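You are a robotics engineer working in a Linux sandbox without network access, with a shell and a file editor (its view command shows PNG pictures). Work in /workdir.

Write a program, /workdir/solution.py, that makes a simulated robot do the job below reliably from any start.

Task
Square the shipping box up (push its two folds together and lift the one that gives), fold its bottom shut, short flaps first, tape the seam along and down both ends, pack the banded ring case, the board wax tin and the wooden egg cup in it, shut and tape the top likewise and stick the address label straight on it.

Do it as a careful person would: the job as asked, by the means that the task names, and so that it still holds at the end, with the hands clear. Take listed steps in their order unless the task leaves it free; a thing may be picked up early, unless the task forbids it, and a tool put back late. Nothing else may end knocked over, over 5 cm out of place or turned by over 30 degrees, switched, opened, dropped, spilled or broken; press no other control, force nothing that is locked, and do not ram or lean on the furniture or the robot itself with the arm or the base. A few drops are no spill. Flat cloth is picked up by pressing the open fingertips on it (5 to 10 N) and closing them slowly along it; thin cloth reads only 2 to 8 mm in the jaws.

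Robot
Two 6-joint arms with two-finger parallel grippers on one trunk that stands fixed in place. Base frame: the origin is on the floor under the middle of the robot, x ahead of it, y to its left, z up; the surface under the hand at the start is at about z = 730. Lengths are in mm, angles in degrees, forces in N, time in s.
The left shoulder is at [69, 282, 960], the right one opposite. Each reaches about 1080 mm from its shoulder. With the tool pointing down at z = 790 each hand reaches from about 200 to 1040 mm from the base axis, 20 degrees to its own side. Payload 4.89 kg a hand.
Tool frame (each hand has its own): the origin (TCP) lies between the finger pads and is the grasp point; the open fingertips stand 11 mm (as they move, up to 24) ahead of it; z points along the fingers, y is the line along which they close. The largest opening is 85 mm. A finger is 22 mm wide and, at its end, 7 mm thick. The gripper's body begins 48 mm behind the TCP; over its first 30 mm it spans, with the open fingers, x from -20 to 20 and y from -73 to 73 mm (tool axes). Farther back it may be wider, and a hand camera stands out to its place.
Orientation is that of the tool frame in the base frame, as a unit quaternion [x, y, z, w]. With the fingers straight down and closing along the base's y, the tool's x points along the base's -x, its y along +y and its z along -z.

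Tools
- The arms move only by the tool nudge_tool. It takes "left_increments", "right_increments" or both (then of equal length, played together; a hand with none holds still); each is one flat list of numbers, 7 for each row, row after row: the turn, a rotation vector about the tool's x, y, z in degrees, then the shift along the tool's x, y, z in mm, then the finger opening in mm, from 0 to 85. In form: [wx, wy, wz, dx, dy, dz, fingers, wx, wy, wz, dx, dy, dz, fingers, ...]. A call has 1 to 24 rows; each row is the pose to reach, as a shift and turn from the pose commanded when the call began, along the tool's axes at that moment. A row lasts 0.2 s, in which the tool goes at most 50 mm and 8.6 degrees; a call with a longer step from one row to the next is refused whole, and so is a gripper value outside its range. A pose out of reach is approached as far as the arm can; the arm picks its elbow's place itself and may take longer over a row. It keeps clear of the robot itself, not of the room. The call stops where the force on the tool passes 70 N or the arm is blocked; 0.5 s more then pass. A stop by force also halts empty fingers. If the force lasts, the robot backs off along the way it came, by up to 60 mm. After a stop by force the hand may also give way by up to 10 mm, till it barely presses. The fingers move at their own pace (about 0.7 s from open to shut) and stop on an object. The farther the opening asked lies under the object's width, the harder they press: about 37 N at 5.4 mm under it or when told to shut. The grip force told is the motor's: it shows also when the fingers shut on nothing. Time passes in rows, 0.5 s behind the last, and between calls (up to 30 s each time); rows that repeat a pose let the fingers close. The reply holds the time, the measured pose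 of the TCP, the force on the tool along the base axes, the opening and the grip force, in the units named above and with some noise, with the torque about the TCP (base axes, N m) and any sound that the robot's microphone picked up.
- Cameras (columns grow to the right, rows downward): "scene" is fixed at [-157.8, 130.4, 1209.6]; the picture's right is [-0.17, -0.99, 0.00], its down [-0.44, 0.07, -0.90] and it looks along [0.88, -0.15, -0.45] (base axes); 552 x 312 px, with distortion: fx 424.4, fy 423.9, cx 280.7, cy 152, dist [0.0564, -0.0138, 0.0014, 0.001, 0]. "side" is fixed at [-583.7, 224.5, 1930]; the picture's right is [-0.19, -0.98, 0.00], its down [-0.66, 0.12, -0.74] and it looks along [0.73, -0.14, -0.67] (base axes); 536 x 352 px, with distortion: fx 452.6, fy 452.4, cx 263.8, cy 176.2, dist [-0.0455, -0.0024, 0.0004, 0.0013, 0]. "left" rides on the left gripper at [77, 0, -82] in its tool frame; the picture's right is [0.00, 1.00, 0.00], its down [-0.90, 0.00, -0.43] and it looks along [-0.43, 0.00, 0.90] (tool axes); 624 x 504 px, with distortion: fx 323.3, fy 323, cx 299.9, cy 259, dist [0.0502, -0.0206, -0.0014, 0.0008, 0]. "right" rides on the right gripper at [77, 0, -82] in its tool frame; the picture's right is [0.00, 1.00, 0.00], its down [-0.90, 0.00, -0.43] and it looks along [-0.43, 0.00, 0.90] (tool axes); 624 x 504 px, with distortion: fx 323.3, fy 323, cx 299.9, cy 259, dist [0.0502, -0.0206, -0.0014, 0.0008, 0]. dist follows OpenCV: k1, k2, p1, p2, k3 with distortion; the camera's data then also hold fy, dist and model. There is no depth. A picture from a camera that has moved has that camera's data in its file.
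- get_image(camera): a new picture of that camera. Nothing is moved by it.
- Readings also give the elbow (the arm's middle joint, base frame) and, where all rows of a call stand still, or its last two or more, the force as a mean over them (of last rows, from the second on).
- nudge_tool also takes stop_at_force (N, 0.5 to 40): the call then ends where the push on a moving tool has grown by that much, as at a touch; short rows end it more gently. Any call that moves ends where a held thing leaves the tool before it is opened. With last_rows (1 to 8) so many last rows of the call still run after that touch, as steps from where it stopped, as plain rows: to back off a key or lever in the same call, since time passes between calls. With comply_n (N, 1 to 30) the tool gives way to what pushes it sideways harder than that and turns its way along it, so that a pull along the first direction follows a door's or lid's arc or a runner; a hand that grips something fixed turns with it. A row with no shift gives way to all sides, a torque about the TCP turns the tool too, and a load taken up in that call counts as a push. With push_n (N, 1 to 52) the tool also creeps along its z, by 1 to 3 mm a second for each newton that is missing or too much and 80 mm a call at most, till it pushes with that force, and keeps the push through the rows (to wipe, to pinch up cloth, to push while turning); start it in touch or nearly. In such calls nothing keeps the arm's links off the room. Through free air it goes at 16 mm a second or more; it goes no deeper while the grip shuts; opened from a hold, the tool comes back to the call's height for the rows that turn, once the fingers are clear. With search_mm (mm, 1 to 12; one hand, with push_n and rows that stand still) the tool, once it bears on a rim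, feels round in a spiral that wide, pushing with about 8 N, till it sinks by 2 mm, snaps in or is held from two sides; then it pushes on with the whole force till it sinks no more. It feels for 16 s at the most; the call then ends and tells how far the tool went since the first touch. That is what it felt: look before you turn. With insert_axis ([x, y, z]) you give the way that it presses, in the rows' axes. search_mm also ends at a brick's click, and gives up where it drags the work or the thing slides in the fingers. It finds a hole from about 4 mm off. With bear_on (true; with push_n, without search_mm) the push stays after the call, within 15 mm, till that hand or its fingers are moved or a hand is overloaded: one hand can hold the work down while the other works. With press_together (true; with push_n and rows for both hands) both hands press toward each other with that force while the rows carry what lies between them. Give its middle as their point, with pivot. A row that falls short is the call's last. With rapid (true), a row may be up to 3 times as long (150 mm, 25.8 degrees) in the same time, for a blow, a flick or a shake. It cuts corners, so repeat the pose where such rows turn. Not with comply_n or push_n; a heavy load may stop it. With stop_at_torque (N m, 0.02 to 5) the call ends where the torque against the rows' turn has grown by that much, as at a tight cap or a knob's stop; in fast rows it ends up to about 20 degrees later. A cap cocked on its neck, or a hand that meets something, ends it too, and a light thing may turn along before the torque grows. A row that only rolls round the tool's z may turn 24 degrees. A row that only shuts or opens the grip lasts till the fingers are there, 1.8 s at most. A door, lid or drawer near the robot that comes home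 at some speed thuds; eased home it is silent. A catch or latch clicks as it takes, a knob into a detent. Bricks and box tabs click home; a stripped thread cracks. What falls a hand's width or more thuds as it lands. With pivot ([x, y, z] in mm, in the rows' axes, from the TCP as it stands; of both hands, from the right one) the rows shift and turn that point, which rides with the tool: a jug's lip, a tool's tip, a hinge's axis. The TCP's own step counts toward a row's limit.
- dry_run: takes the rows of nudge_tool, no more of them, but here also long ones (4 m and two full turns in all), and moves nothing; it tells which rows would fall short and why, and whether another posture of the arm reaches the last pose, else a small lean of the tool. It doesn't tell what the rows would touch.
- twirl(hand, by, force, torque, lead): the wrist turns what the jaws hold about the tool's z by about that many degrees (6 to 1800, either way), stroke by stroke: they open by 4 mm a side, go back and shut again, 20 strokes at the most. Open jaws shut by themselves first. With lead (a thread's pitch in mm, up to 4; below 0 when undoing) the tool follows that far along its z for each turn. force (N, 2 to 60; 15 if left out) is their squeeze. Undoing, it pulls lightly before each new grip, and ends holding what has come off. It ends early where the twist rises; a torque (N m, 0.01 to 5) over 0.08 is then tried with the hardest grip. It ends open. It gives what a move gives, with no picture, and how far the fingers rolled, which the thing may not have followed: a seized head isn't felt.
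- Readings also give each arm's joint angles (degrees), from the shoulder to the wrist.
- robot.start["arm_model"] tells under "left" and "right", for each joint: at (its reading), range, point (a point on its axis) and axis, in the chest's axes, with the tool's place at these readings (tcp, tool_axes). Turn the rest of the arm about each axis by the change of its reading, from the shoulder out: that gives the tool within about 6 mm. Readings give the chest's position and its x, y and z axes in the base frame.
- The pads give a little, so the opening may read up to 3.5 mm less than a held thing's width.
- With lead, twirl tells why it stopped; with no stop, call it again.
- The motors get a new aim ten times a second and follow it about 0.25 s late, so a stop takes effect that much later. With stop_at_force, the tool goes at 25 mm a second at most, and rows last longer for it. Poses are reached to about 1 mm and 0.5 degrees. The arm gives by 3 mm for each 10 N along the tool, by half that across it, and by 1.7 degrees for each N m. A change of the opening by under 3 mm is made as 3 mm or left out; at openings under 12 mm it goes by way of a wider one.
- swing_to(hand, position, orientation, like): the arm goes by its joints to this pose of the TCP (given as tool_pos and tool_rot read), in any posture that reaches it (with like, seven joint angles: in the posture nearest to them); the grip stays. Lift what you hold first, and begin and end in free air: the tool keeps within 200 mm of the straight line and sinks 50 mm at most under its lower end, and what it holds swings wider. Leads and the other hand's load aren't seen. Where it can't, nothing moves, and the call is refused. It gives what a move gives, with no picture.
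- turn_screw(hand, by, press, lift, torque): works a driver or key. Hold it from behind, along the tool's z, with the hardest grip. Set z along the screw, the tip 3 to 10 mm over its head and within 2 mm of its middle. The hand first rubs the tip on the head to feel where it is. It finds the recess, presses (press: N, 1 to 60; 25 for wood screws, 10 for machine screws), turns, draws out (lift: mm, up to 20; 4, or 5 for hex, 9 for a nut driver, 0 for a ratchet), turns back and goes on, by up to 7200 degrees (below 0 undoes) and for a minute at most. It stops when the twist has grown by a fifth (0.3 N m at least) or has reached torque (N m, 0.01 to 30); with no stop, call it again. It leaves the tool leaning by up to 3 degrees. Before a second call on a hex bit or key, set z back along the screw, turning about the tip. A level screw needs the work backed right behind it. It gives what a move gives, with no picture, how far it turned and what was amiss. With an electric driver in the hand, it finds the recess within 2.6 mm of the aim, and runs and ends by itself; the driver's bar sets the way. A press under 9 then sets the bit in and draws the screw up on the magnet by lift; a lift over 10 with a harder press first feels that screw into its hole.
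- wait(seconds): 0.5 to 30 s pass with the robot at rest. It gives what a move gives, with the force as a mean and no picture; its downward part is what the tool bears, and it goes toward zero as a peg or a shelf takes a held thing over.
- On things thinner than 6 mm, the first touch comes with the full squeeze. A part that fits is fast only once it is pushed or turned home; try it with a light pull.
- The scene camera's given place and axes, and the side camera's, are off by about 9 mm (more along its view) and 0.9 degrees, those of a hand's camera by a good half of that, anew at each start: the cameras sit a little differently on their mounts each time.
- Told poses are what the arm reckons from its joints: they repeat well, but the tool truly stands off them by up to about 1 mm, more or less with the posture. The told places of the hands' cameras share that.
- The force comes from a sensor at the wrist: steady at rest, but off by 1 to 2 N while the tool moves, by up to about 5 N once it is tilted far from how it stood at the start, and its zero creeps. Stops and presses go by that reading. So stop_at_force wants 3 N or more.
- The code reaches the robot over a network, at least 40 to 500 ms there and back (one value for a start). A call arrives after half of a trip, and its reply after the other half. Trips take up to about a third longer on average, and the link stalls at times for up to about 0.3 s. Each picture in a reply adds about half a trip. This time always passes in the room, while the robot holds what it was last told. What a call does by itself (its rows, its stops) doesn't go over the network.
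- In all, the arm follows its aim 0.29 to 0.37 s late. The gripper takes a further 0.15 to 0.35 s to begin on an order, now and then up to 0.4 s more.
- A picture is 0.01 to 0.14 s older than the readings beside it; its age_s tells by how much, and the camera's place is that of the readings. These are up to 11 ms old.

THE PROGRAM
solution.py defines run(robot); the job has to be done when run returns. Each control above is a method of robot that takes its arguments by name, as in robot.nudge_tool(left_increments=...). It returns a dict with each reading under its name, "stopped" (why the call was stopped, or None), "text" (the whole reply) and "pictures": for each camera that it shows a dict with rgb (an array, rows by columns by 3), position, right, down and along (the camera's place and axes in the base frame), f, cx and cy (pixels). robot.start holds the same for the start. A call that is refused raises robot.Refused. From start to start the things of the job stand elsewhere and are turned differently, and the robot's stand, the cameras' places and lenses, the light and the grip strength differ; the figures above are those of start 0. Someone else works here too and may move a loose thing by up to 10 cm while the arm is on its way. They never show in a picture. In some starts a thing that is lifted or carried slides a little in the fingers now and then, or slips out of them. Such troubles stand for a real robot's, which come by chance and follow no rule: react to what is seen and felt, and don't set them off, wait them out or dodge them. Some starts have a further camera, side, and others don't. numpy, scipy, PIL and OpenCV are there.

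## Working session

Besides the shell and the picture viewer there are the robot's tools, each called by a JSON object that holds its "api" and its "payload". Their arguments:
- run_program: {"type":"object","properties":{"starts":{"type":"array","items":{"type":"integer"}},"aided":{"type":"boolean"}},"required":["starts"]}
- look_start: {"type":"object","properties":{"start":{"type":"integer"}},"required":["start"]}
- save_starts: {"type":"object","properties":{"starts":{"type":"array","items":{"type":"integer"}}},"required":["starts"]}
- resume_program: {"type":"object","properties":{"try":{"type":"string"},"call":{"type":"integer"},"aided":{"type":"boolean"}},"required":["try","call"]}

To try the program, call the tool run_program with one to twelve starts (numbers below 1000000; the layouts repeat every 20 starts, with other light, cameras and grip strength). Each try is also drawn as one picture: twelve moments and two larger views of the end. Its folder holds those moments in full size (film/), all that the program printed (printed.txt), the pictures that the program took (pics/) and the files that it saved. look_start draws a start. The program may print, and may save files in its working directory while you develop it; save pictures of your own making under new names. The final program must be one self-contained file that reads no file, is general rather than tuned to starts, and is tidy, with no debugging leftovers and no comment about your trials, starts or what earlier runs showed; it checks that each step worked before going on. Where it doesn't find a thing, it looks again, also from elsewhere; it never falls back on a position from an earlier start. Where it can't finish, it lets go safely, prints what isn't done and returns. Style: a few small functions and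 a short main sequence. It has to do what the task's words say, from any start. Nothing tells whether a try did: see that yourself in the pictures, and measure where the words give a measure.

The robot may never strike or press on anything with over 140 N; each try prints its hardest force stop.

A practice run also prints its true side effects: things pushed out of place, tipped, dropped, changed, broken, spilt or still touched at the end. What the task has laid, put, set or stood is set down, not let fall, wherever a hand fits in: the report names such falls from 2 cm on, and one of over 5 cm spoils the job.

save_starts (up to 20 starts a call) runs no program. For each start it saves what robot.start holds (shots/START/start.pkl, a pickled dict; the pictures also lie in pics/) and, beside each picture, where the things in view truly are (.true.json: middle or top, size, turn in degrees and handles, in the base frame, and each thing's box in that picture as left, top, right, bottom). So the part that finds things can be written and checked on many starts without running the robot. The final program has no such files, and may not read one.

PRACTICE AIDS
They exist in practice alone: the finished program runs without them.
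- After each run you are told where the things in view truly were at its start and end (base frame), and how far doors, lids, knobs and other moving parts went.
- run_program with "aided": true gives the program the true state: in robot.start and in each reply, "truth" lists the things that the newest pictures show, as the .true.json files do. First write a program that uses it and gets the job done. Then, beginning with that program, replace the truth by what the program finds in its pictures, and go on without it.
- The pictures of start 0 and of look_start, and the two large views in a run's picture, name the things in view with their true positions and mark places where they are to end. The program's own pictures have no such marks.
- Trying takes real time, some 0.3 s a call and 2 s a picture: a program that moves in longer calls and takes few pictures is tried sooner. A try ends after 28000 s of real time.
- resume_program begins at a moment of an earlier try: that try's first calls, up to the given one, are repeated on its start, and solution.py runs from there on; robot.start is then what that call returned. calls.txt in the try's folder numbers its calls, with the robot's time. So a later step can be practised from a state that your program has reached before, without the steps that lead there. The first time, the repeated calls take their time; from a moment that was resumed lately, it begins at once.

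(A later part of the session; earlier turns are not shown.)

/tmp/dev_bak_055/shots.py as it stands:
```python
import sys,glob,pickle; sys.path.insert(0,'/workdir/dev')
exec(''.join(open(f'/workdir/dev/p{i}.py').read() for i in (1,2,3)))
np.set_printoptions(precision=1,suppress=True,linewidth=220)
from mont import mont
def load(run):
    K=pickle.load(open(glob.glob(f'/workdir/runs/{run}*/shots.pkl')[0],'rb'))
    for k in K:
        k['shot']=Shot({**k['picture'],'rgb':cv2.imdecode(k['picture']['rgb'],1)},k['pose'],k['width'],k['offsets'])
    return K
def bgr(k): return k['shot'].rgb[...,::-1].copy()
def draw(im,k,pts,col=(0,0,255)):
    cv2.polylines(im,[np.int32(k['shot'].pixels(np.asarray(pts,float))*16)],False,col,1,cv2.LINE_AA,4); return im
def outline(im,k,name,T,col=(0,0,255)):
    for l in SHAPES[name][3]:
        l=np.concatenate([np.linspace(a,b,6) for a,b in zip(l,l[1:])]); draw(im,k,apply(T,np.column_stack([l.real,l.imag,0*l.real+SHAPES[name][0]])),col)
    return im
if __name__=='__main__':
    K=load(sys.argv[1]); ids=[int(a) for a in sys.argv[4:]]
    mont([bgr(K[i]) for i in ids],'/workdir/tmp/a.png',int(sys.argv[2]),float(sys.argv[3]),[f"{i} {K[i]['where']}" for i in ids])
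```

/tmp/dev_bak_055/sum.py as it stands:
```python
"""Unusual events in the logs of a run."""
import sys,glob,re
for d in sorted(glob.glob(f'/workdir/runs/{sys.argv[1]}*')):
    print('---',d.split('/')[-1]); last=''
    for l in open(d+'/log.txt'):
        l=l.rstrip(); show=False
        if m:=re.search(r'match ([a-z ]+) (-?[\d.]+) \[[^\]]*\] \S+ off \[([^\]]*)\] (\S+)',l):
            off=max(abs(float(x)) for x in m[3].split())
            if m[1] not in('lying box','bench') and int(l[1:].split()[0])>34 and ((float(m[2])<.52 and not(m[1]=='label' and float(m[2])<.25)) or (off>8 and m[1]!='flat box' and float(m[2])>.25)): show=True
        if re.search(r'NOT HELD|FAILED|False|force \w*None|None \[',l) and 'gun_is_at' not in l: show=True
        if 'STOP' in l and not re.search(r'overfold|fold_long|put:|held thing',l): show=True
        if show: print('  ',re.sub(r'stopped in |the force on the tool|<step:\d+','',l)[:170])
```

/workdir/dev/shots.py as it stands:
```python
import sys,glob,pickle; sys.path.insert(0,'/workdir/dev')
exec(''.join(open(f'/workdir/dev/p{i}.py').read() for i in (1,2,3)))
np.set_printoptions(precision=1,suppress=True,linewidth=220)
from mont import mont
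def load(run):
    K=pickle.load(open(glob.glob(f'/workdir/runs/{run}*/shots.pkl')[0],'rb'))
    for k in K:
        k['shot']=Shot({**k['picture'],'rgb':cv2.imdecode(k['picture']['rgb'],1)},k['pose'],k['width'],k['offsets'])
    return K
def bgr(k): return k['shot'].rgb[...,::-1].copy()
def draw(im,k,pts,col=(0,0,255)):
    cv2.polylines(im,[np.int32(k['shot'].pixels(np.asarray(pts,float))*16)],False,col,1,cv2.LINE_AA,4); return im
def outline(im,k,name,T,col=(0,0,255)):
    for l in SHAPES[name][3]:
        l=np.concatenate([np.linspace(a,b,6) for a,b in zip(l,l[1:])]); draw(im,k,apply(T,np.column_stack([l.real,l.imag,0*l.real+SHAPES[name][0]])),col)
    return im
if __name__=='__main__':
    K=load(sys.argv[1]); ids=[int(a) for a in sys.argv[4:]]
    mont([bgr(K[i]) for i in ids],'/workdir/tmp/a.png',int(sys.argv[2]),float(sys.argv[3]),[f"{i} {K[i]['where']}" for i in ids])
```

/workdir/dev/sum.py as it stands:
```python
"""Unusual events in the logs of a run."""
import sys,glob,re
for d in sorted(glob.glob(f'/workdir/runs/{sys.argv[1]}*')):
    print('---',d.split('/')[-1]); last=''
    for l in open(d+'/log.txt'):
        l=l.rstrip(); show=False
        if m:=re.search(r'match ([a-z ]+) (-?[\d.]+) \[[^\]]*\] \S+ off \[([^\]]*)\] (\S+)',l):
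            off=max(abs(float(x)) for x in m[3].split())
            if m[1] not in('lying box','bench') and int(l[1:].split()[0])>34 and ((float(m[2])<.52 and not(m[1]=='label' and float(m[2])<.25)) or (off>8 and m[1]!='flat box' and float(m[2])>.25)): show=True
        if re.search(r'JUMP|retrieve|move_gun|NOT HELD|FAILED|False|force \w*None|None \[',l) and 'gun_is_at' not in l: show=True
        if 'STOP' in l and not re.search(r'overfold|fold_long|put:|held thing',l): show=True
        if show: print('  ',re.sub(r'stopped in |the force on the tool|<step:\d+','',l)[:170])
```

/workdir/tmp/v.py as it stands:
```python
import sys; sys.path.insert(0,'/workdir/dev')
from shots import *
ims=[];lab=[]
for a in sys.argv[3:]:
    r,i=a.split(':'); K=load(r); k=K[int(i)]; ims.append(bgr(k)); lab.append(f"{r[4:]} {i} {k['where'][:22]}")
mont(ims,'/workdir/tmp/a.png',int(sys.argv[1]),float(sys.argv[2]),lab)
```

{"api": "run_program", "payload": {"starts": [131,138,123,125,126,127,128,129], "aided": true}}

```text
start 131: the program ran to its end; ended at 956 s after 417 calls; force stops 0; side effects: none; picture: runs/065_start131/film.png
truly, at the start (base frame, mm): shipping box middle [626.0, -142.0, 732.0], turned -46.0 degrees; banded ring case middle [816.0, -342.0, 748.0], turned 27.0 degrees; shipping box inside top [598.0, -169.0, 798.0], turned -46.0 degrees; board wax tin middle [459.0, -43.0, 744.0], turned 125.0 degrees; wooden egg cup middle [418.0, 32.0, 750.0], turned 80.0 degrees; address label middle [545.0, 87.0, 805.0], turned -51.0 degrees; label feeder middle [547.0, 89.0, 767.0], turned -51.0 degrees; wrapping paper roll middle [725.0, 329.0, 855.0], turned -45.0 degrees; shipping box back bottom flap middle [661.0, -290.0, 740.0],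 turned to 0.0 degrees (shut 90.0, open 0.0); shipping box left top flap middle [658.0, -68.0, 738.0], turned to 0.0 degrees (shut 90.0, open 0.0); shipping box left wall middle [605.0, -120.0, 738.0], turned to 2.0 degrees (shut 90.0, open 0.0); shipping box front top flap middle [682.0, -86.0, 732.0], turned to 0.0 degrees (shut 90.0, open 0.0); shipping box back wall middle [717.0, -234.0, 740.0], turned to 178.0 degrees (shut 90.0, open 0.0); packing leaflet middle [880.0, 61.0, 863.0], turned -47.0 degrees; shipping box left bottom flap middle [551.0, -173.0, 738.0], turned to 0.0 degrees (shut 90.0, open 0.0); shipping box front bottom flap middle [570.0, -197.0, 732.0], turned to 0.0 degrees (shut 90.0, open 0.0)
truly, at the end (base frame, mm): shipping box middle [539.0, -209.0, 841.0], turned -31.0 degrees; banded ring case middle [689.0, 41.0, 748.0], turned 15.0 degrees; shipping box inside top [573.0, -152.0, 881.0], turned -31.0 degrees; board wax tin middle [411.0, -65.0, 744.0], turned 125.0 degrees; wooden egg cup middle [418.0, 32.0, 750.0], turned 80.0 degrees; address label middle [545.0, 87.0, 805.0], turned -51.0 degrees; shipping box front bottom flap middle [556.0, -181.0, 887.0], turned to 90.3 degrees (shut 90.0, open 0.0); shipping box left bottom flap middle [520.0, -121.0, 883.0], turned to 90.0 degrees (shut 90.0, open 0.0); wrapping paper roll middle [725.0, 329.0, 855.0], turned -45.0 degrees; shipping box front top flap middle [539.0, -209.0, 763.0], turned to 1.4 degrees (shut 90.0, open 0.0); shipping box back bottom flap middle [594.0, -125.0, 887.0], turned to 90.3 degrees (shut 90.0, open 0.0); shipping box left wall middle [492.0, -103.0, 841.0], turned to 88.0 degrees (shut 90.0, open 0.0); shipping box right top flap middle [658.0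, -203.0, 767.0], turned to -0.0 degrees (shut 90.0, open 0.0); shipping box back wall middle [611.0, -97.0, 841.0], turned to 92.0 degrees (shut 90.0, open 0.0); shipping box left top flap middle [492.0, -103.0, 767.0], turned to 0.0 degrees (shut 90.0, open 0.0)
truly, parts that move: shipping box back bottom flap turns from 90 (shut) to 0 (open) degrees: 0 at the start, 0 to 90.4 on the way, 90.3 at the end; shipping box left top flap turns from 90 (shut) to 0 (open) degrees: 0 at the start, 0 to 0 on the way, 0 at the end; shipping box left wall turns from 90 (shut) to 0 (open) degrees: 2 at the start, 2 to 135 on the way, 88 at the end; shipping box front top flap turns from 90 (shut) to 0 (open) degrees: 0 at the start, -0.8 to 2 on the way, 1.4 at the end; shipping box back wall turns from 90 (shut) to 0 (open) degrees: 178 at the start, 45 to 178 on the way, 92 at the end; shipping box left bottom flap turns from 90 (shut) to 0 (open) degrees: 0 at the start, -0.1 to 116.5 on the way, 90 at the end; shipping box front bottom flap turns from 90 (shut) to 0 (open) degrees: 0 at the start, 0 to 91.8 on the way, 90.3 at the end; shipping box back top flap turns from 90 (shut) to 0 (open) degrees: 0 at the start, -0.9 to 2.2 on the way, -0.4 at the end
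Stopped: the tape did not hold. Not done: shut and tape its bottom, turn it upright, pack the goods, shut and tape its top, stick the label on.
calls 417, 956 s

start 138: the program ran to its end; ended at 1045 s after 488 calls; force stops 0; side effects: none; picture: runs/065_start138/film.png
truly, at the start (base frame, mm): shipping box middle [662.0, -86.0, 732.0], turned 41.0 degrees; banded ring case middle [815.0, -169.0, 748.0], turned 37.0 degrees; shipping box inside top [688.0, -116.0, 798.0], turned 41.0 degrees; board wax tin middle [407.0, 19.0, 744.0], turned 37.0 degrees; wooden egg cup middle [497.0, 51.0, 750.0], turned -173.0 degrees; address label middle [587.0, 177.0, 805.0], turned -42.0 degrees; label feeder middle [589.0, 179.0, 767.0], turned -42.0 degrees; wrapping paper roll middle [725.0, 399.0, 855.0], turned -45.0 degrees; shipping box back top flap middle [707.0, 59.0, 740.0], turned to 0.0 degrees (shut 90.0, open 0.0); shipping box left bottom flap middle [689.0, -162.0, 738.0], turned to 0.0 degrees (shut 90.0, open 0.0); shipping box right top flap middle [733.0, 76.0, 734.0], turned to -0.0 degrees (shut 90.0, open 0.0); shipping box left wall middle [640.0, -106.0, 738.0], turned to 2.0 degrees (shut 90.0, open 0.0); shipping box front top flap middle [610.0, -27.0, 732.0], turned to 0.0 degrees (shut 90.0, open 0.0); shipping box front bottom flap middle [714.0, -145.0, 732.0], turned to 0.0 degrees (shut 90.0, open 0.0); shipping box left top flap middle [590.0, -50.0, 738.0], turned to 0.0 degrees (shut 90.0, open 0.0); shipping box back wall middle [760.0, 0.0, 740.0], turned to 178.0 degrees (shut 90.0, open 0.0)
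truly, at the end (base frame, mm): shipping box middle [608.0, -28.0, 777.0], turned -34.0 degrees; banded ring case middle [606.0, -116.0, 756.0], turned 94.0 degrees; shipping box inside top [571.0, -84.0, 738.0], turned -34.0 degrees; board wax tin middle [553.0, -33.0, 751.0], turned 43.0 degrees; wooden egg cup middle [537.0, -100.0, 756.0], turned -103.0 degrees; address label middle [590.0, -58.0, 825.0], turned -124.0 degrees; wrapping paper roll middle [725.0, 399.0, 855.0], turned -45.0 degrees; shipping box back top flap middle [557.0, -115.0, 823.0], turned to 90.2 degrees (shut 90.0, open 0.0); label feeder middle [589.0, 179.0, 767.0], turned -42.0 degrees; shipping box back wall middle [539.0, -142.0, 777.0], turned to 92.6 degrees (shut 90.0, open 0.0); shipping box right top flap middle [625.0, -122.0, 819.0], turned to 90.0 degrees (shut 90.0, open 0.0)
truly, parts that move: shipping box back top flap turns from 90 (shut) to 0 (open) degrees: 0 at the start, -0.3 to 91.2 on the way, 90.2 at the end; shipping box left bottom flap turns from 90 (shut) to 0 (open) degrees: 0 at the start, 0 to 117.5 on the way, 89.6 at the end; shipping box right top flap turns from 90 (shut) to 0 (open) degrees: -0 at the start, -0.1 to 117.7 on the way, 90 at the end; shipping box left wall turns from 90 (shut) to 0 (open) degrees: 2 at the start, 2 to 134.9 on the way, 87.4 at the end; shipping box front top flap turns from 90 (shut) to 0 (open) degrees: 0 at the start, 0 to 90.4 on the way, 90.4 at the end; shipping box front bottom flap turns from 90 (shut) to 0 (open) degrees: 0 at the start, 0 to 92 on the way, 90 at the end; shipping box left top flap turns from 90 (shut) to 0 (open) degrees: 0 at the start, 0 to 116.6 on the way, 90 at the end; shipping box back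 wall turns from 90 (shut) to 0 (open) degrees: 178 at the start, 45.1 to 178 on the way, 92.6 at the end
The box is packed, taped and labelled.
calls 488, 1045 s

start 123: the program ran to its end; ended at 1350 s after 540 calls; force stops 0; side effects: none; picture: runs/065_start123/film.png
truly, at the start (base frame, mm): shipping box middle [697.0, 25.0, 732.0], turned -45.0 degrees; banded ring case middle [868.0, -218.0, 748.0], turned 39.0 degrees; shipping box inside top [668.0, -3.0, 798.0], turned -45.0 degrees; board wax tin middle [619.0, 155.0, 744.0], turned -90.0 degrees; wooden egg cup middle [433.0, 173.0, 750.0], turned -14.0 degrees; address label middle [677.0, 303.0, 805.0], turned -45.0 degrees; label feeder middle [680.0, 305.0, 767.0], turned -45.0 degrees; wrapping paper roll middle [796.0, 470.0, 855.0], turned -45.0 degrees; shipping box back bottom flap middle [733.0, -123.0, 740.0], turned to 0.0 degrees (shut 90.0, open 0.0); shipping box front bottom flap middle [641.0, -31.0, 732.0], turned to 0.0 degrees (shut 90.0, open 0.0); shipping box right bottom flap middle [757.0, -142.0, 734.0], turned to -0.0 degrees (shut 90.0, open 0.0); shipping box left bottom flap middle [622.0, -7.0, 738.0], turned to 0.0 degrees (shut 90.0, open 0.0); shipping box left top flap middle [728.0, 99.0, 738.0], turned to 0.0 degrees (shut 90.0, open 0.0); shipping box back wall middle [788.0, -67.0, 740.0], turned to 178.0 degrees (shut 90.0, open 0.0); shipping box right wall middle [810.0, -89.0, 734.0], turned to 2.0 degrees (shut 90.0, open 0.0); shipping box left wall middle [675.0, 46.0, 738.0], turned to 2.0 degrees (shut 90.0, open 0.0)
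truly, at the end (base frame, mm): shipping box middle [683.0, 43.0, 777.0], turned -34.0 degrees; banded ring case middle [682.0, -44.0, 756.0], turned 93.0 degrees; shipping box inside top [646.0, -13.0, 738.0], turned -34.0 degrees; board wax tin middle [630.0, 32.0, 751.0], turned -83.0 degrees; wooden egg cup middle [615.0, -30.0, 756.0], turned 43.0 degrees; address label middle [668.0, 10.0, 825.0], turned -123.0 degrees; label feeder middle [680.0, 305.0, 767.0], turned -45.0 degrees; wrapping paper roll middle [796.0, 470.0, 855.0], turned -45.0 degrees
truly, parts that move: shipping box back bottom flap turns from 90 (shut) to 0 (open) degrees: 0 at the start, 0 to 90.4 on the way, 90 at the end; shipping box front bottom flap turns from 90 (shut) to 0 (open) degrees: 0 at the start, 0 to 91.4 on the way, 90 at the end; shipping box right bottom flap turns from 90 (shut) to 0 (open) degrees: -0 at the start, -0 to 114.5 on the way, 89.6 at the end; shipping box left bottom flap turns from 90 (shut) to 0 (open) degrees: 0 at the start, -0.1 to 116.1 on the way, 89.6 at the end; shipping box left top flap turns from 90 (shut) to 0 (open) degrees: 0 at the start, 0 to 116.3 on the way, 90 at the end; shipping box back wall turns from 90 (shut) to 0 (open) degrees: 178 at the start, 45 to 178 on the way, 92.8 at the end; shipping box right wall turns from 90 (shut) to 0 (open) degrees: 2 at the start, 2 to 135 on the way, 87.2 at the end; shipping box left wall turns from 90 (shut) to 0 (open) degrees: 2 at the start, 2 to 135 on the way, 87.2 at the end
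The box is packed, taped and labelled.
calls 540, 1350 s

start 125: the program ran to its end; ended at 1109 s after 482 calls; force stops 0; side effects: none; picture: runs/065_start125/film.png
truly, at the start (base frame, mm): shipping box middle [657.0, -137.0, 732.0], turned -19.0 degrees; banded ring case middle [860.0, -388.0, 748.0], turned 4.0 degrees; shipping box inside top [644.0, -175.0, 798.0], turned -19.0 degrees; board wax tin middle [456.0, -15.0, 744.0], turned 59.0 degrees; wooden egg cup middle [520.0, 79.0, 750.0], turned 169.0 degrees; address label middle [640.0, 159.0, 805.0], turned -49.0 degrees; label feeder middle [642.0, 161.0, 767.0], turned -49.0 degrees; wrapping paper roll middle [796.0, 329.0, 855.0], turned -45.0 degrees; shipping box left top flap middle [653.0, -56.0, 738.0], turned to 0.0 degrees (shut 90.0, open 0.0); shipping box front top flap middle [682.0, -63.0, 732.0], turned to 0.0 degrees (shut 90.0, open 0.0); shipping box back bottom flap middle [754.0, -254.0, 740.0], turned to 0.0 degrees (shut 90.0, open 0.0); shipping box front bottom flap middle [631.0, -212.0, 732.0], turned to 0.0 degrees (shut 90.0, open 0.0); shipping box left bottom flap middle [604.0, -198.0, 738.0], turned to 0.0 degrees (shut 90.0, open 0.0); shipping box right bottom flap middle [784.0, -260.0, 734.0], turned to -0.0 degrees (shut 90.0, open 0.0); shipping box left wall middle [628.0, -127.0, 738.0], turned to 2.0 degrees (shut 90.0, open 0.0)
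truly, at the end (base frame, mm): shipping box middle [682.0, -99.0, 777.0], turned -33.0 degrees; banded ring case middle [680.0, -190.0, 756.0], turned 97.0 degrees; shipping box inside top [646.0, -155.0, 738.0], turned -33.0 degrees; board wax tin middle [627.0, -111.0, 751.0], turned -7.0 degrees; wooden egg cup middle [614.0, -172.0, 756.0], turned -143.0 degrees; address label middle [666.0, -127.0, 825.0], turned -123.0 degrees; shipping box back top flap middle [633.0, -187.0, 823.0], turned to 90.2 degrees (shut 90.0, open 0.0); shipping box back wall middle [615.0, -215.0, 777.0], turned to 92.8 degrees (shut 90.0, open 0.0); shipping box left top flap middle [595.0, -121.0, 819.0], turned to 90.0 degrees (shut 90.0, open 0.0); wrapping paper roll middle [796.0, 329.0, 855.0], turned -45.0 degrees; shipping box right top flap middle [701.0, -193.0, 819.0], turned to 90.0 degrees (shut 90.0, open 0.0)
truly, parts that move: shipping box left top flap turns from 90 (shut) to 0 (open) degrees: 0 at the start, 0 to 115.1 on the way, 90 at the end; shipping box front top flap turns from 90 (shut) to 0 (open) degrees: 0 at the start, 0 to 90.4 on the way, 90.4 at the end; shipping box back bottom flap turns from 90 (shut) to 0 (open) degrees: 0 at the start, -0.9 to 90.4 on the way, 90 at the end; shipping box front bottom flap turns from 90 (shut) to 0 (open) degrees: 0 at the start, 0 to 91.3 on the way, 90 at the end; shipping box left bottom flap turns from 90 (shut) to 0 (open) degrees: 0 at the start, -0.1 to 121 on the way, 89.6 at the end; shipping box right bottom flap turns from 90 (shut) to 0 (open) degrees: -0 at the start, -0 to 107.4 on the way, 89.6 at the end; shipping box left wall turns from 90 (shut) to 0 (open) degrees: 2 at the start, 2 to 135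 on the way, 87.2 at the end; shipping box back top flap turns from 90 (shut) to 0 (open) degrees: 0 at the start, -0.6 to 91.2 on the way, 90.2 at the end
The box is packed, taped and labelled.
calls 482, 1109 s

start 126: the program ran to its end; ended at 1209 s after 504 calls; force stops 0; side effects: none; picture: runs/065_start126/film.png
truly, at the start (base frame, mm): shipping box middle [661.0, -11.0, 732.0], turned -45.0 degrees; banded ring case middle [776.0, -290.0, 748.0], turned 97.0 degrees; shipping box inside top [633.0, -39.0, 798.0], turned -45.0 degrees; board wax tin middle [576.0, 168.0, 744.0], turned -44.0 degrees; wooden egg cup middle [507.0, 97.0, 750.0], turned 45.0 degrees; address label middle [642.0, 267.0, 805.0], turned -45.0 degrees; shipping box back bottom flap middle [697.0, -158.0, 740.0], turned to 0.0 degrees (shut 90.0, open 0.0); shipping box right bottom flap middle [721.0, -177.0, 734.0], turned to -0.0 degrees (shut 90.0, open 0.0); shipping box right wall middle [774.0, -124.0, 734.0], turned to 2.0 degrees (shut 90.0, open 0.0); shipping box back wall middle [753.0, -103.0, 740.0], turned to 178.0 degrees (shut 90.0, open 0.0); label feeder middle [644.0, 269.0, 767.0], turned -45.0 degrees; shipping box front bottom flap middle [605.0, -66.0, 732.0], turned to 0.0 degrees (shut 90.0, open 0.0); wrapping paper roll middle [760.0, 435.0, 855.0], turned -45.0 degrees; shipping box left bottom flap middle [587.0, -42.0, 738.0], turned to 0.0 degrees (shut 90.0, open 0.0); shipping box right top flap middle [827.0, -71.0, 734.0], turned to -0.0 degrees (shut 90.0, open 0.0); shipping box back top flap middle [809.0, -47.0, 740.0], turned to 0.0 degrees (shut 90.0, open 0.0)
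truly, at the end (base frame, mm): shipping box middle [641.0, 7.0, 777.0], turned -33.0 degrees; banded ring case middle [639.0, -79.0, 756.0], turned 97.0 degrees; shipping box inside top [605.0, -49.0, 738.0], turned -33.0 degrees; board wax tin middle [585.0, 0.0, 751.0], turned 175.0 degrees; wooden egg cup middle [573.0, -66.0, 756.0], turned 119.0 degrees; address label middle [623.0, -21.0, 825.0], turned -122.0 degrees; wrapping paper roll middle [760.0, 435.0, 855.0], turned -45.0 degrees; label feeder middle [644.0, 269.0, 767.0], turned -45.0 degrees
truly, parts that move: shipping box back bottom flap turns from 90 (shut) to 0 (open) degrees: 0 at the start, -0.6 to 90.4 on the way, 90 at the end; shipping box right bottom flap turns from 90 (shut) to 0 (open) degrees: -0 at the start, -0 to 106.1 on the way, 89.6 at the end; shipping box right wall turns from 90 (shut) to 0 (open) degrees: 2 at the start, 2 to 135 on the way, 87.1 at the end; shipping box back wall turns from 90 (shut) to 0 (open) degrees: 178 at the start, 45 to 178 on the way, 92.9 at the end; shipping box front bottom flap turns from 90 (shut) to 0 (open) degrees: 0 at the start, 0 to 91.3 on the way, 90 at the end; shipping box left bottom flap turns from 90 (shut) to 0 (open) degrees: 0 at the start, -0.3 to 123.2 on the way, 89.6 at the end; shipping box right top flap turns from 90 (shut) to 0 (open) degrees: -0 at the start, -0 to 117.3 on the way, 90 at the end; shipping box back top flap turns from 90 (shut) to 0 (open) degrees: 0 at the start, -0.5 to 91.2 on the way, 90.2 at the end
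The box is packed, taped and labelled.
calls 504, 1209 s

start 127: the program ran to its end; ended at 1083 s after 477 calls; force stops 0; side effects: none; picture: runs/065_start127/film.png
truly, at the start (base frame, mm): shipping box middle [640.0, 17.0, 732.0], turned -60.0 degrees; banded ring case middle [873.0, -371.0, 748.0], turned -71.0 degrees; shipping box inside top [606.0, -3.0, 798.0], turned -60.0 degrees; board wax tin middle [480.0, 115.0, 744.0], turned 84.0 degrees; wooden egg cup middle [539.0, 216.0, 750.0], turned 129.0 degrees; address label middle [680.0, 264.0, 805.0], turned -22.0 degrees; shipping box back bottom flap middle [637.0, -135.0, 740.0], turned to 0.0 degrees (shut 90.0, open 0.0); wrapping paper roll middle [795.0, 400.0, 855.0], turned -45.0 degrees; shipping box back wall middle [705.0, -95.0, 740.0], turned to 178.0 degrees (shut 90.0, open 0.0); label feeder middle [681.0, 267.0, 767.0], turned -22.0 degrees; shipping box right wall middle [721.0, -121.0, 734.0], turned to 2.0 degrees (shut 90.0, open 0.0); shipping box front bottom flap middle [572.0, -23.0, 732.0], turned to 0.0 degrees (shut 90.0, open 0.0); shipping box left bottom flap middle [560.0, 5.0, 738.0], turned to 0.0 degrees (shut 90.0, open 0.0); shipping box right top flap middle [785.0, -84.0, 734.0], turned to -0.0 degrees (shut 90.0, open 0.0); shipping box back top flap middle [774.0, -56.0, 740.0], turned to 0.0 degrees (shut 90.0, open 0.0); shipping box left wall middle [625.0, 43.0, 738.0], turned to 2.0 degrees (shut 90.0, open 0.0)
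truly, at the end (base frame, mm): banded ring case middle [677.0, -117.0, 756.0], turned 97.0 degrees; shipping box inside top [643.0, -85.0, 738.0], turned -33.0 degrees; board wax tin middle [623.0, -41.0, 751.0], turned 21.0 degrees; wooden egg cup middle [612.0, -104.0, 756.0], turned -168.0 degrees; address label middle [663.0, -60.0, 825.0], turned -122.0 degrees; label feeder middle [681.0, 267.0, 767.0], turned -21.0 degrees; wrapping paper roll middle [795.0, 400.0, 855.0], turned -45.0 degrees; shipping box back top flap middle [630.0, -117.0, 823.0], turned to 90.2 degrees (shut 90.0, open 0.0); shipping box back wall middle [612.0, -145.0, 777.0], turned to 92.8 degrees (shut 90.0, open 0.0)
truly, parts that move: shipping box back bottom flap turns from 90 (shut) to 0 (open) degrees: 0 at the start, -0.7 to 90.4 on the way, 90 at the end; shipping box back wall turns from 90 (shut) to 0 (open) degrees: 178 at the start, 45 to 178 on the way, 92.8 at the end; shipping box right wall turns from 90 (shut) to 0 (open) degrees: 2 at the start, 2 to 135 on the way, 87.2 at the end; shipping box front bottom flap turns from 90 (shut) to 0 (open) degrees: 0 at the start, 0 to 91.3 on the way, 90 at the end; shipping box left bottom flap turns from 90 (shut) to 0 (open) degrees: 0 at the start, -0.3 to 125.2 on the way, 89.6 at the end; shipping box right top flap turns from 90 (shut) to 0 (open) degrees: -0 at the start, -0 to 116.5 on the way, 90 at the end; shipping box back top flap turns from 90 (shut) to 0 (open) degrees: 0 at the start, 0 to 91.2 on the way, 90.2 at the end; shipping box left wall turns from 90 (shut) to 0 (open) degrees: 2 at the start, 2 to 135 on the way, 87.2 at the end
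The box is packed, taped and labelled.
calls 477, 1083 s

start 128: the program ran to its end; ended at 1288 s after 497 calls; force stops 0; side effects: none; picture: runs/065_start128/film.png
truly, at the start (base frame, mm): shipping box middle [709.0, -36.0, 732.0], turned 151.0 degrees; banded ring case middle [843.0, -352.0, 748.0], turned 113.0 degrees; shipping box inside top [728.0, -2.0, 798.0], turned 151.0 degrees; board wax tin middle [397.0, 128.0, 744.0], turned -70.0 degrees; wooden egg cup middle [454.0, 208.0, 750.0], turned 156.0 degrees; address label middle [642.0, 267.0, 805.0], turned -45.0 degrees; wrapping paper roll middle [760.0, 435.0, 855.0], turned -45.0 degrees; label feeder middle [644.0, 269.0, 767.0], turned -45.0 degrees; shipping box left top flap middle [698.0, -116.0, 738.0], turned to 0.0 degrees (shut 90.0, open 0.0); shipping box front top flap middle [670.0, -105.0, 732.0], turned to 0.0 degrees (shut 90.0, open 0.0); shipping box right bottom flap middle [605.0, 107.0, 734.0], turned to -0.0 degrees (shut 90.0, open 0.0); shipping box back bottom flap middle [633.0, 96.0, 740.0], turned to 0.0 degrees (shut 90.0, open 0.0); shipping box left wall middle [735.0, -51.0, 738.0], turned to 2.0 degrees (shut 90.0, open 0.0); shipping box back top flap middle [557.0, -42.0, 740.0], turned to 0.0 degrees (shut 90.0, open 0.0); shipping box right top flap middle [532.0, -24.0, 734.0], turned to -0.0 degrees (shut 90.0, open 0.0); shipping box right wall middle [569.0, 42.0, 734.0], turned to 2.0 degrees (shut 90.0, open 0.0)
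truly, at the end (base frame, mm): shipping box middle [643.0, 8.0, 777.0], turned -33.0 degrees; banded ring case middle [638.0, -76.0, 756.0], turned -85.0 degrees; shipping box inside top [606.0, -48.0, 738.0], turned -33.0 degrees; board wax tin middle [587.0, -1.0, 751.0], turned -142.0 degrees; wooden egg cup middle [573.0, -64.0, 756.0], turned -147.0 degrees; address label middle [625.0, -22.0, 825.0], turned -123.0 degrees; wrapping paper roll middle [760.0, 435.0, 855.0], turned -45.0 degrees; label feeder middle [644.0, 269.0, 767.0], turned -45.0 degrees
truly, parts that move: shipping box left top flap turns from 90 (shut) to 0 (open) degrees: 0 at the start, 0 to 115.3 on the way, 90 at the end; shipping box front top flap turns from 90 (shut) to 0 (open) degrees: 0 at the start, 0 to 90.4 on the way, 90.4 at the end; shipping box right bottom flap turns from 90 (shut) to 0 (open) degrees: -0 at the start, -0.1 to 115.2 on the way, 89.6 at the end; shipping box back bottom flap turns from 90 (shut) to 0 (open) degrees: 0 at the start, 0 to 90.4 on the way, 90 at the end; shipping box left wall turns from 90 (shut) to 0 (open) degrees: 2 at the start, 2 to 135 on the way, 87.5 at the end; shipping box back top flap turns from 90 (shut) to 0 (open) degrees: 0 at the start, -0.4 to 91.2 on the way, 90.2 at the end; shipping box right top flap turns from 90 (shut) to 0 (open) degrees: -0 at the start, -0.1 to 117.4 on the way, 90 at the end; shipping box right wall turns from 90 (shut) to 0 (open) degrees: 2 at the start, 2 to 135 on the way, 87.5 at the end
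The box is packed, taped and labelled.
calls 497, 1288 s

start 129: the program ran to its end; ended at 1100 s after 505 calls; force stops 0; side effects: none; picture: runs/065_start129/film.png
truly, at the start (base frame, mm): shipping box middle [663.0, 3.0, 732.0], turned -18.0 degrees; banded ring case middle [718.0, -217.0, 748.0], turned -5.0 degrees; shipping box inside top [651.0, -34.0, 798.0], turned -18.0 degrees; board wax tin middle [464.0, 35.0, 744.0], turned -106.0 degrees; wooden egg cup middle [513.0, 124.0, 750.0], turned 177.0 degrees; address label middle [585.0, 274.0, 805.0], turned -46.0 degrees; label feeder middle [587.0, 276.0, 767.0], turned -46.0 degrees; wrapping paper roll middle [725.0, 399.0, 855.0], turned -45.0 degrees; shipping box left top flap middle [657.0, 84.0, 738.0], turned to 0.0 degrees (shut 90.0, open 0.0); shipping box front top flap middle [687.0, 78.0, 732.0], turned to 0.0 degrees (shut 90.0, open 0.0); shipping box left wall middle [634.0, 12.0, 738.0], turned to 2.0 degrees (shut 90.0, open 0.0); shipping box left bottom flap middle [611.0, -59.0, 738.0], turned to 0.0 degrees (shut 90.0, open 0.0); shipping box front bottom flap middle [639.0, -72.0, 732.0], turned to 0.0 degrees (shut 90.0, open 0.0); shipping box back top flap middle [810.0, 39.0, 740.0], turned to 0.0 degrees (shut 90.0, open 0.0); shipping box back bottom flap middle [762.0, -111.0, 740.0], turned to 0.0 degrees (shut 90.0, open 0.0); shipping box right bottom flap middle [792.0, -117.0, 734.0], turned to -0.0 degrees (shut 90.0, open 0.0)
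truly, at the end (base frame, mm): shipping box middle [611.0, -31.0, 777.0], turned -33.0 degrees; banded ring case middle [606.0, -118.0, 756.0], turned 95.0 degrees; shipping box inside top [575.0, -87.0, 738.0], turned -33.0 degrees; board wax tin middle [560.0, -40.0, 751.0], turned 166.0 degrees; wooden egg cup middle [540.0, -105.0, 756.0], turned -97.0 degrees; address label middle [594.0, -59.0, 825.0], turned -123.0 degrees; wrapping paper roll middle [725.0, 399.0, 855.0], turned -45.0 degrees; label feeder middle [587.0, 276.0, 767.0], turned -46.0 degrees; shipping box back top flap middle [559.0, -117.0, 823.0], turned to 90.2 degrees (shut 90.0, open 0.0); shipping box back wall middle [541.0, -145.0, 777.0], turned to 91.5 degrees (shut 90.0, open 0.0); shipping box right top flap middle [629.0, -123.0, 819.0], turned to 90.0 degrees (shut 90.0, open 0.0)
truly, parts that move: shipping box left top flap turns from 90 (shut) to 0 (open) degrees: 0 at the start, 0 to 116.3 on the way, 90 at the end; shipping box front top flap turns from 90 (shut) to 0 (open) degrees: 0 at the start, 0 to 90.4 on the way, 90.4 at the end; shipping box left wall turns from 90 (shut) to 0 (open) degrees: 2 at the start, 2 to 135 on the way, 88.5 at the end; shipping box left bottom flap turns from 90 (shut) to 0 (open) degrees: 0 at the start, 0 to 116.1 on the way, 89.6 at the end; shipping box front bottom flap turns from 90 (shut) to 0 (open) degrees: 0 at the start, -1.3 to 92 on the way, 90 at the end; shipping box back top flap turns from 90 (shut) to 0 (open) degrees: 0 at the start, -0.4 to 91.7 on the way, 90.2 at the end; shipping box back bottom flap turns from 90 (shut) to 0 (open) degrees: 0 at the start, -0.4 to 90.4 on the way, 90 at the end; shipping box right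 bottom flap turns from 90 (shut) to 0 (open) degrees: -0 at the start, -0 to 115.9 on the way, 89.6 at the end
The box is packed, taped and labelled.
calls 505, 1100 s
```

```bash
cd /workdir; python dev/sum.py 065 | grep -v "match shut box 0.[45]" | cut -c1-150; grep -n "taped\|pic .* T" runs/065_start131/log.txt | tail -32 | cut -c1-60 | awk '{printf "%s | ", $0}' | cut -c1-1500
```

```text
--- 065_start123
   [39 93s]   NOT HELD right 50 46.0 46 grasp:193<pick:629
   [43 98s] match ring case 0.76 [ 905.7 -176.2  730. ] 39.4 off [55.5  9.5] 1.3
   [191 464s]   NOT HELD right 25 0.0 0 fetch_gun:1118<lay_tape:1130
   [191 464s]   NOT HELD right 25 0.0 0 fetch_gun:1119<lay_tape:1130
   [191 464s]   NOT HELD right 25 0.0 0 return_gun:1105<fetch_gun:1122
   [196 473s] match tape gun 0.70 [ 990.9 -181.7  730. ] 63.9 off [64.1  8.1] 63.9
   [199 478s] match tape gun 0.70 [ 990.9 -181.7  730. ] 63.9 off [64.1  8.1] 63.9
   [199 478s] > move_gun
   [346 844s]   NOT HELD right 50 45.6 46 pick:630<pack:698
   [346 844s]   NOT HELD right 50 45.6 46 pick:631<pack:698
--- 065_start125
   [165 376s] match shut box 0.62 [ 657.8 -161.4  841.5] 146.8 off [-10.3   2.7] -1.4
--- 065_start126
   [173 404s] match shut box 0.61 [620.3 -51.8 841.5] 146.2 off [-10.3   2.7] -1.4
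--- 065_start127
   [139 315s] match shut box 0.63 [655.1 -91.3 841.5] 147.8 off [-11.3   4.7] -0.5
   [300 668s]   NOT HELD left 56 52.5 52 grasp:193<pick:629
   [304 673s] match wax tin 0.56 [450.   38.1 730. ] -44.7 off [ 33. -76.] 0.0
--- 065_start128
   [65 176s] raise_fold:758<square_up:805 force None [33.2 40.1]
   [66 177s] feel:197<_feel:1341 force None [34.2 40. ]
   [68 185s] < raise_fold False
--- 065_start129
   [307 659s]   NOT HELD right 50 46.0 46 pick:630<pack:698
   [307 659s]   NOT HELD right 50 46.0 46 pick:631<pack:698
   [311 663s] match ring case 0.79 [371.5  76.3 730. ] 157.3 off [-8.5  1.5] -22.7
--- 065_start131
   [83 176s] raise_fold:758<square_up:805 force None [33.8 41.9]
   [84 177s] feel:197<_feel:1341 force None [34.8 41.4]
   [86 184s] < raise_fold False
   [256 587s] < taped False
   [331 758s] < taped False
   [404 927s] < taped False
   [410 941s] FAILED Trouble('the tape did not hold') step:1370 seal:1189
--- 065_start138
   [170 359s] match tape gun 0.73 [ 905.4 -267.1  730. ] 67.9 off [ -9.9 -30.9] 13.2
96:[190 429s]   pic 20 T [539.0, -208.0, 841.0] -31.0 90 bbf | 99:[194 440s]   pic 21 T [539.0, -208.0, 841.0] -31.0 90 bbf | 105:[199 456s]   pic 22 T [538.0, -208.0, 841.0] -31.0 90 bb | 130:[235 536s]   pic 23 T [539.0, -210.0, 841.0] -31.0 90 bb | 137:[245 568s]   pic 24 T [539.0, -210.0, 841.0] -31.0 90 bb | 139:[248 572s]   pic 25 T [539.0, -210.0, 841.0] -31.0 90 bb | 141:[248 572s] > taped | 142:[251 577s]   pic 26 T [539.0, -210.0, 841.0] -31.0 90 bb | 143:[254 582s]   pic 27 T [539.0, -210.0, 841.0] -31.0 90 bb | 144:[256 587s] < taped False | 147:[265 604s]   pic 28 T [539.0, -209.0, 841.0] -31.0 90 bb | 150:[268 607s]   pic 29 T [539.0, -209.0, 841.0] -31.0 90 bb | 153:[271 613s]   pic 30 T [539.0, -209.0, 841.0] -31.0 90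 bb | 159:[276 628s]   pic 31 T [539.0, -209.0, 841.0] -31.0 90 bb | 183:[310 707s]   pic 32 T [541.0, -207.0, 841.0] -31.0 90 bb | 190:[320 740s]   pic 33 T [541.0, -207.0, 841.0] -31.0 90 bb | 192:[323 744s]   pic 34 T [541.0, -207.0, 841.0] -31.0 90 bb | 194:[323 744s] > taped | 195:[326 749s]   pic 35 T [541.0, -207.0, 841.0] -31.0 90 bb | 196:[329 754s]   pic 36 T [541.0, -207.0, 841.0] -31.0 90 bb | 197:[331 758s] < taped False | 200:[340 775s]   pic 37 T [541.0, -208.0, 841.0] -31.0 90 bb | 203:[343 779s]   pic 38 T [540.0, -208.0, 841.0] -31.0 90 bb | 206:[346 784s]   pic 39 T [540.0, -208.0, 841.0] -31.0 90 bb | 212:[351 800s]   pic 40 T [540.0, -208.0, 841.0] -31.0 90 bb | 235:[383 876s]   pic 41 T [541.0, -208.0, 841.0] -31.0 90 bb | 24
```

```bash
cd /workdir; python tmp/v.py 2 0.85 065_start131:26 065_start131:27 065_start131:35 065_start131:36;  awk -F'[][ ]' '$2>=160 && $2<=171' runs/065_start138/log.txt | grep -v "pic " | cut -c1-150
```

```text
[161 342s]   feel left [ 0.8 -1.1 -1.1] hold_shut:931
[163 349s]   feel left [-1.2 -0.5 16.8] hold_shut:933
[167 356s] match shut box 0.55 [581.3 -91.6 841.5] 149.4 off [-6.3  6.7] 1.9
[167 356s] > take_gun
[170 359s] match tape gun 0.73 [ 905.4 -267.1  730. ] 67.9 off [ -9.9 -30.9] 13.2
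```

View /workdir/tmp/a.png

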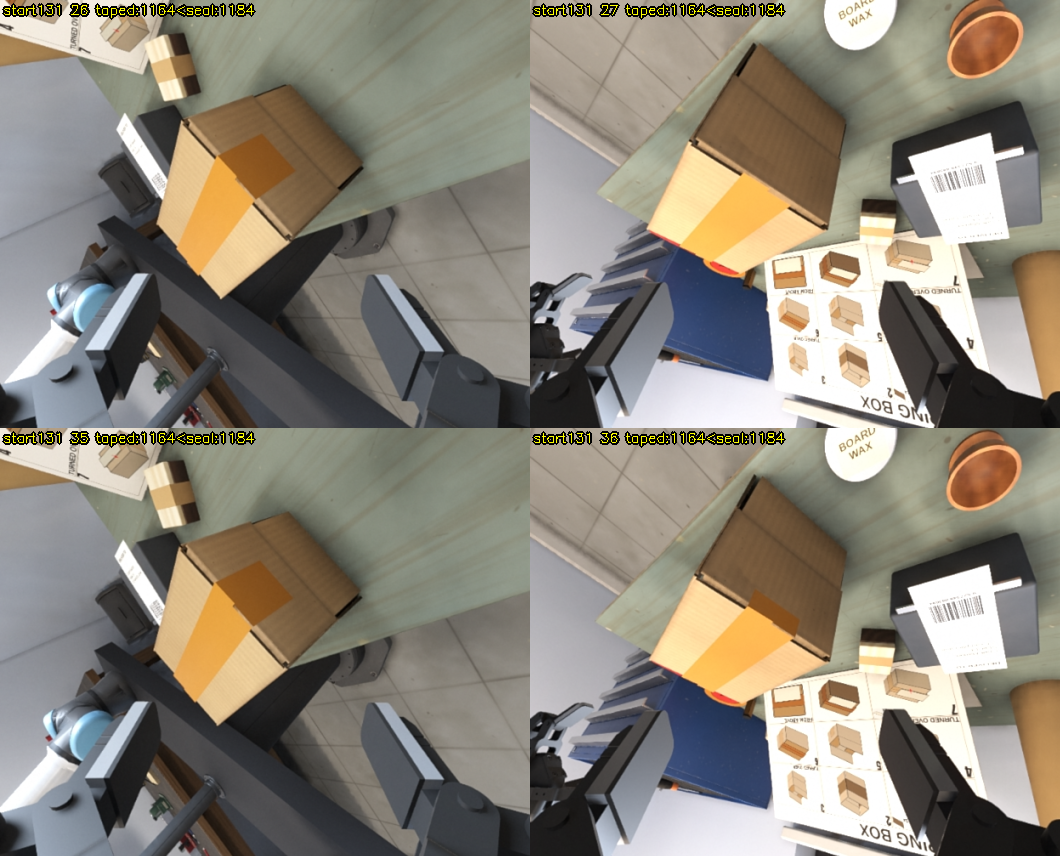

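```bash
cd /workdir; awk -F'[][ ]' '$2>=197 && $2<=236' runs/065_start131/log.txt | grep -v "pic " | cut -c1-150; echo; awk -F'[][ ]' '$2>=150 && $2<=235' runs/062_start111/log.txt | grep "feel right\|hub\|TRUE red" | cut -c1-150 | head -32; cat dev/gl.sh; ls tmp dev
```

```text
[197 451s]   TRUE red tape gun [943.0, -281.0, 760.0] -> [816.0, -320.0, 875.0] 65.0 tilt 74
[198 456s]   TRUE red tape gun [816.0, -320.0, 875.0] -> [788.0, -286.0, 939.0] 151.0 tilt 88
[198 456s] > gun_is_at
[199 456s] match hub 0.76 [ 798.5 -257.1  901.3] 146.4 off [ 0. -1.] -0.0
[199 456s] < gun_is_at True
[200 458s]   feel right [ 2.5 -1.6 -2.8] fetch_gun:1120
[201 461s]   TRUE red tape gun [788.0, -286.0, 939.0] -> [756.0, -267.0, 941.0] 150.0 tilt 88
[202 462s]   feel right [ 4.9 -2.5 -2.4] land:1089
[204 465s]   feel right [ 7.8 -5.  -3. ] land:1089
[205 470s]   TRUE red tape gun [753.0, -266.0, 944.0] -> [733.0, -251.0, 1021.0] 155.0 tilt 88
[206 474s]   TRUE red tape gun [733.0, -251.0, 1021.0] -> [699.0, -227.0, 1042.0] -69.0 tilt 88
[207 477s]   TRUE red tape gun [699.0, -227.0, 1042.0] -> [680.0, -216.0, 1048.0] -47.0 tilt 88
[208 478s]   feel right [ 0.9 -1.7 -2.2] land:1089
[210 480s]   feel right [ 1.3 -2.   5.8] land:1089
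[212 483s]   feel right [ 1.3 -1.9  5.8] land:1089
[214 485s]   feel right [ 1.2 -1.9  7.8] land:1089
[215 487s]   TRUE red tape gun [679.0, -216.0, 1048.0] -> [660.0, -203.0, 1048.0] -42.0 tilt 88
[216 489s] lay_tape:1136<seal:1183 STOP stopped in row 3 (left hand): the held thing left the tool; the comman [1.9 2.4] 
[221 503s]   TRUE red tape gun [659.0, -203.0, 1048.0] -> [525.0, -123.0, 1051.0] -35.0 tilt 89
[222 506s]   TRUE red tape gun [525.0, -123.0, 1051.0] -> [466.0, -87.0, 1047.0] -34.0 tilt 89
[223 511s]   TRUE red tape gun [466.0, -87.0, 1047.0] -> [414.0, -52.0, 1017.0] -36.0 tilt 89
[224 514s]   TRUE red tape gun [414.0, -52.0, 1017.0] -> [394.0, -39.0, 992.0] -36.0 tilt 89
[226 517s]   feel right [-4.8 -0.3 -1.4] land:1089
[228 519s]   feel right [-5.1 -0.2 -1.6] land:1089
[229 523s]   TRUE red tape gun [395.0, -38.0, 990.0] -> [395.0, -38.0, 937.0] -36.0 tilt 89
[230 527s]   TRUE red tape gun [395.0, -38.0, 937.0] -> [306.0, 15.0, 948.0] -36.0 tilt 89
[234 536s] > return_gun
[235 536s] match hub 0.76 [354.3  19.6 934.9] -33.8 off [-0. -1.] 0.0
[236 542s]   TRUE red tape gun [307.0, 15.0, 947.0] -> [606.0, -51.0, 1077.0] -87.0 tilt 68

[180 404s] match hub 0.76 [ 956.1 -245.5  730. ] 54.9 off [-2. -1.] -0.0
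[183 415s]   TRUE red tape gun [944.0, -280.0, 759.0] -> [822.0, -319.0, 875.0] 65.0 tilt 75
[184 421s]   TRUE red tape gun [822.0, -319.0, 875.0] -> [791.0, -284.0, 938.0] 149.0 tilt 89
[185 421s] match hub 0.81 [ 802.1 -255.9  901.6] 146.3 off [-1. -1.] 0.0
[186 423s]   feel right [-0.8  0.1 -6.1] fetch_gun:1117
[187 426s]   TRUE red tape gun [791.0, -284.0, 938.0] -> [760.0, -265.0, 940.0] 150.0 tilt 89
[188 427s]   feel right [ 1.4 -1.8 -4.9] land:1083
[190 430s]   feel right [ 4.7 -2.4 -6. ] land:1083
[191 436s]   TRUE red tape gun [758.0, -264.0, 943.0] -> [738.0, -250.0, 1020.0] 152.0 tilt 89
[192 440s]   TRUE red tape gun [738.0, -250.0, 1020.0] -> [702.0, -227.0, 1042.0] -53.0 tilt 89
[193 442s]   TRUE red tape gun [702.0, -227.0, 1042.0] -> [684.0, -215.0, 1048.0] -40.0 tilt 89
[194 444s]   feel right [ 0.8  0.4 -2.1] land:1083
[196 446s]   feel right [ 0.9 -0.2  3.5] land:1083
[197 448s]   TRUE red tape gun [683.0, -215.0, 1048.0] -> [663.0, -203.0, 1048.0] -39.0 tilt 89
[203 464s]   TRUE red tape gun [662.0, -202.0, 1048.0] -> [529.0, -125.0, 1051.0] -32.0 tilt 90
[204 467s]   TRUE red tape gun [529.0, -125.0, 1051.0] -> [469.0, -89.0, 1047.0] -32.0 tilt 89
[205 473s]   TRUE red tape gun [469.0, -89.0, 1047.0] -> [416.0, -55.0, 1016.0] -34.0 tilt 89
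[206 476s]   TRUE red tape gun [416.0, -55.0, 1016.0] -> [397.0, -41.0, 992.0] -34.0 tilt 89
[208 479s]   feel right [-2.7  1.4 -6.6] land:1083
[210 481s]   feel right [-6.6  4.1 -6.3] land:1083
[211 485s]   TRUE red tape gun [398.0, -43.0, 989.0] -> [398.0, -43.0, 936.0] -34.0 tilt 90
[212 489s]   TRUE red tape gun [398.0, -43.0, 936.0] -> [311.0, 8.0, 947.0] -34.0 tilt 90
[217 498s] match hub 0.78 [357.4  13.2 934.9] -32.7 off [ 0. -1.] 0.0
[218 505s]   TRUE red tape gun [312.0, 8.0, 947.0] -> [609.0, -50.0, 1076.0] -85.0 tilt 69
[219 511s]   TRUE red tape gun [609.0, -50.0, 1076.0] -> [814.0, -299.0, 914.0] 142.0 tilt 90
[220 517s]   TRUE red tape gun [814.0, -299.0, 914.0] -> [828.0, -320.0, 868.0] 68.0 tilt 55
[221 521s]   TRUE red tape gun [828.0, -320.0, 868.0] -> [946.0, -278.0, 808.0] 55.0 tilt 2
[222 524s]   TRUE red tape gun [946.0, -278.0, 808.0] -> [946.0, -279.0, 760.0] 55.0 tilt 2
grep -v "  pic\|gun_is_at\|match hub 0.[78]" /workdir/runs/$1*/log.txt | sed "s/'name': 'red tape gun', //; s/'size[^]]*], //; s/, 'foot.*//; s/red tape gun//" | cut -c1-150
dev:
base.py
build.py
c1.py
cam.py
cases.py
dbg.py
e1.py
e10.py
e11.py
e12.py
e13.py
e14.py
e15.py
e16.py
e17.py
e18.py
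e19.py
e2.py
e20.py
e21.py
e22.py
e23.py
e24.py
e25.py
e26.py
e27.py
e28.py
e3.py
e4.py
e5.py
e6.py
e7.py
e8.py
e9.py
ed.py
f.sh
fake.py
gl.sh
kin.py
lay.py
lib0.py
mont.py
p1.py
p2.py
p3.py
shots.py
steps.py
sum.py
trace.txt
vision.py
wrap.py
zoom.py

tmp:
a.png
b.png
cal.pkl
cal.py
e1.py
e2.py
e3.py
f1.py
f2.py
f3.py
f4.py
f5.py
f6.py
fit.py
fit2.py
fit3.py
full.py
g.py
g1.py
g2.py
g3.py
h1.py
h2.py
lay.py
m.png
m2.png
o.py
s1.py
scan.py
scan2.py
scan3.py
t1.py
t2.py
v.py
v2.py
vt.py
x1.py
x2.py
x3.py
```

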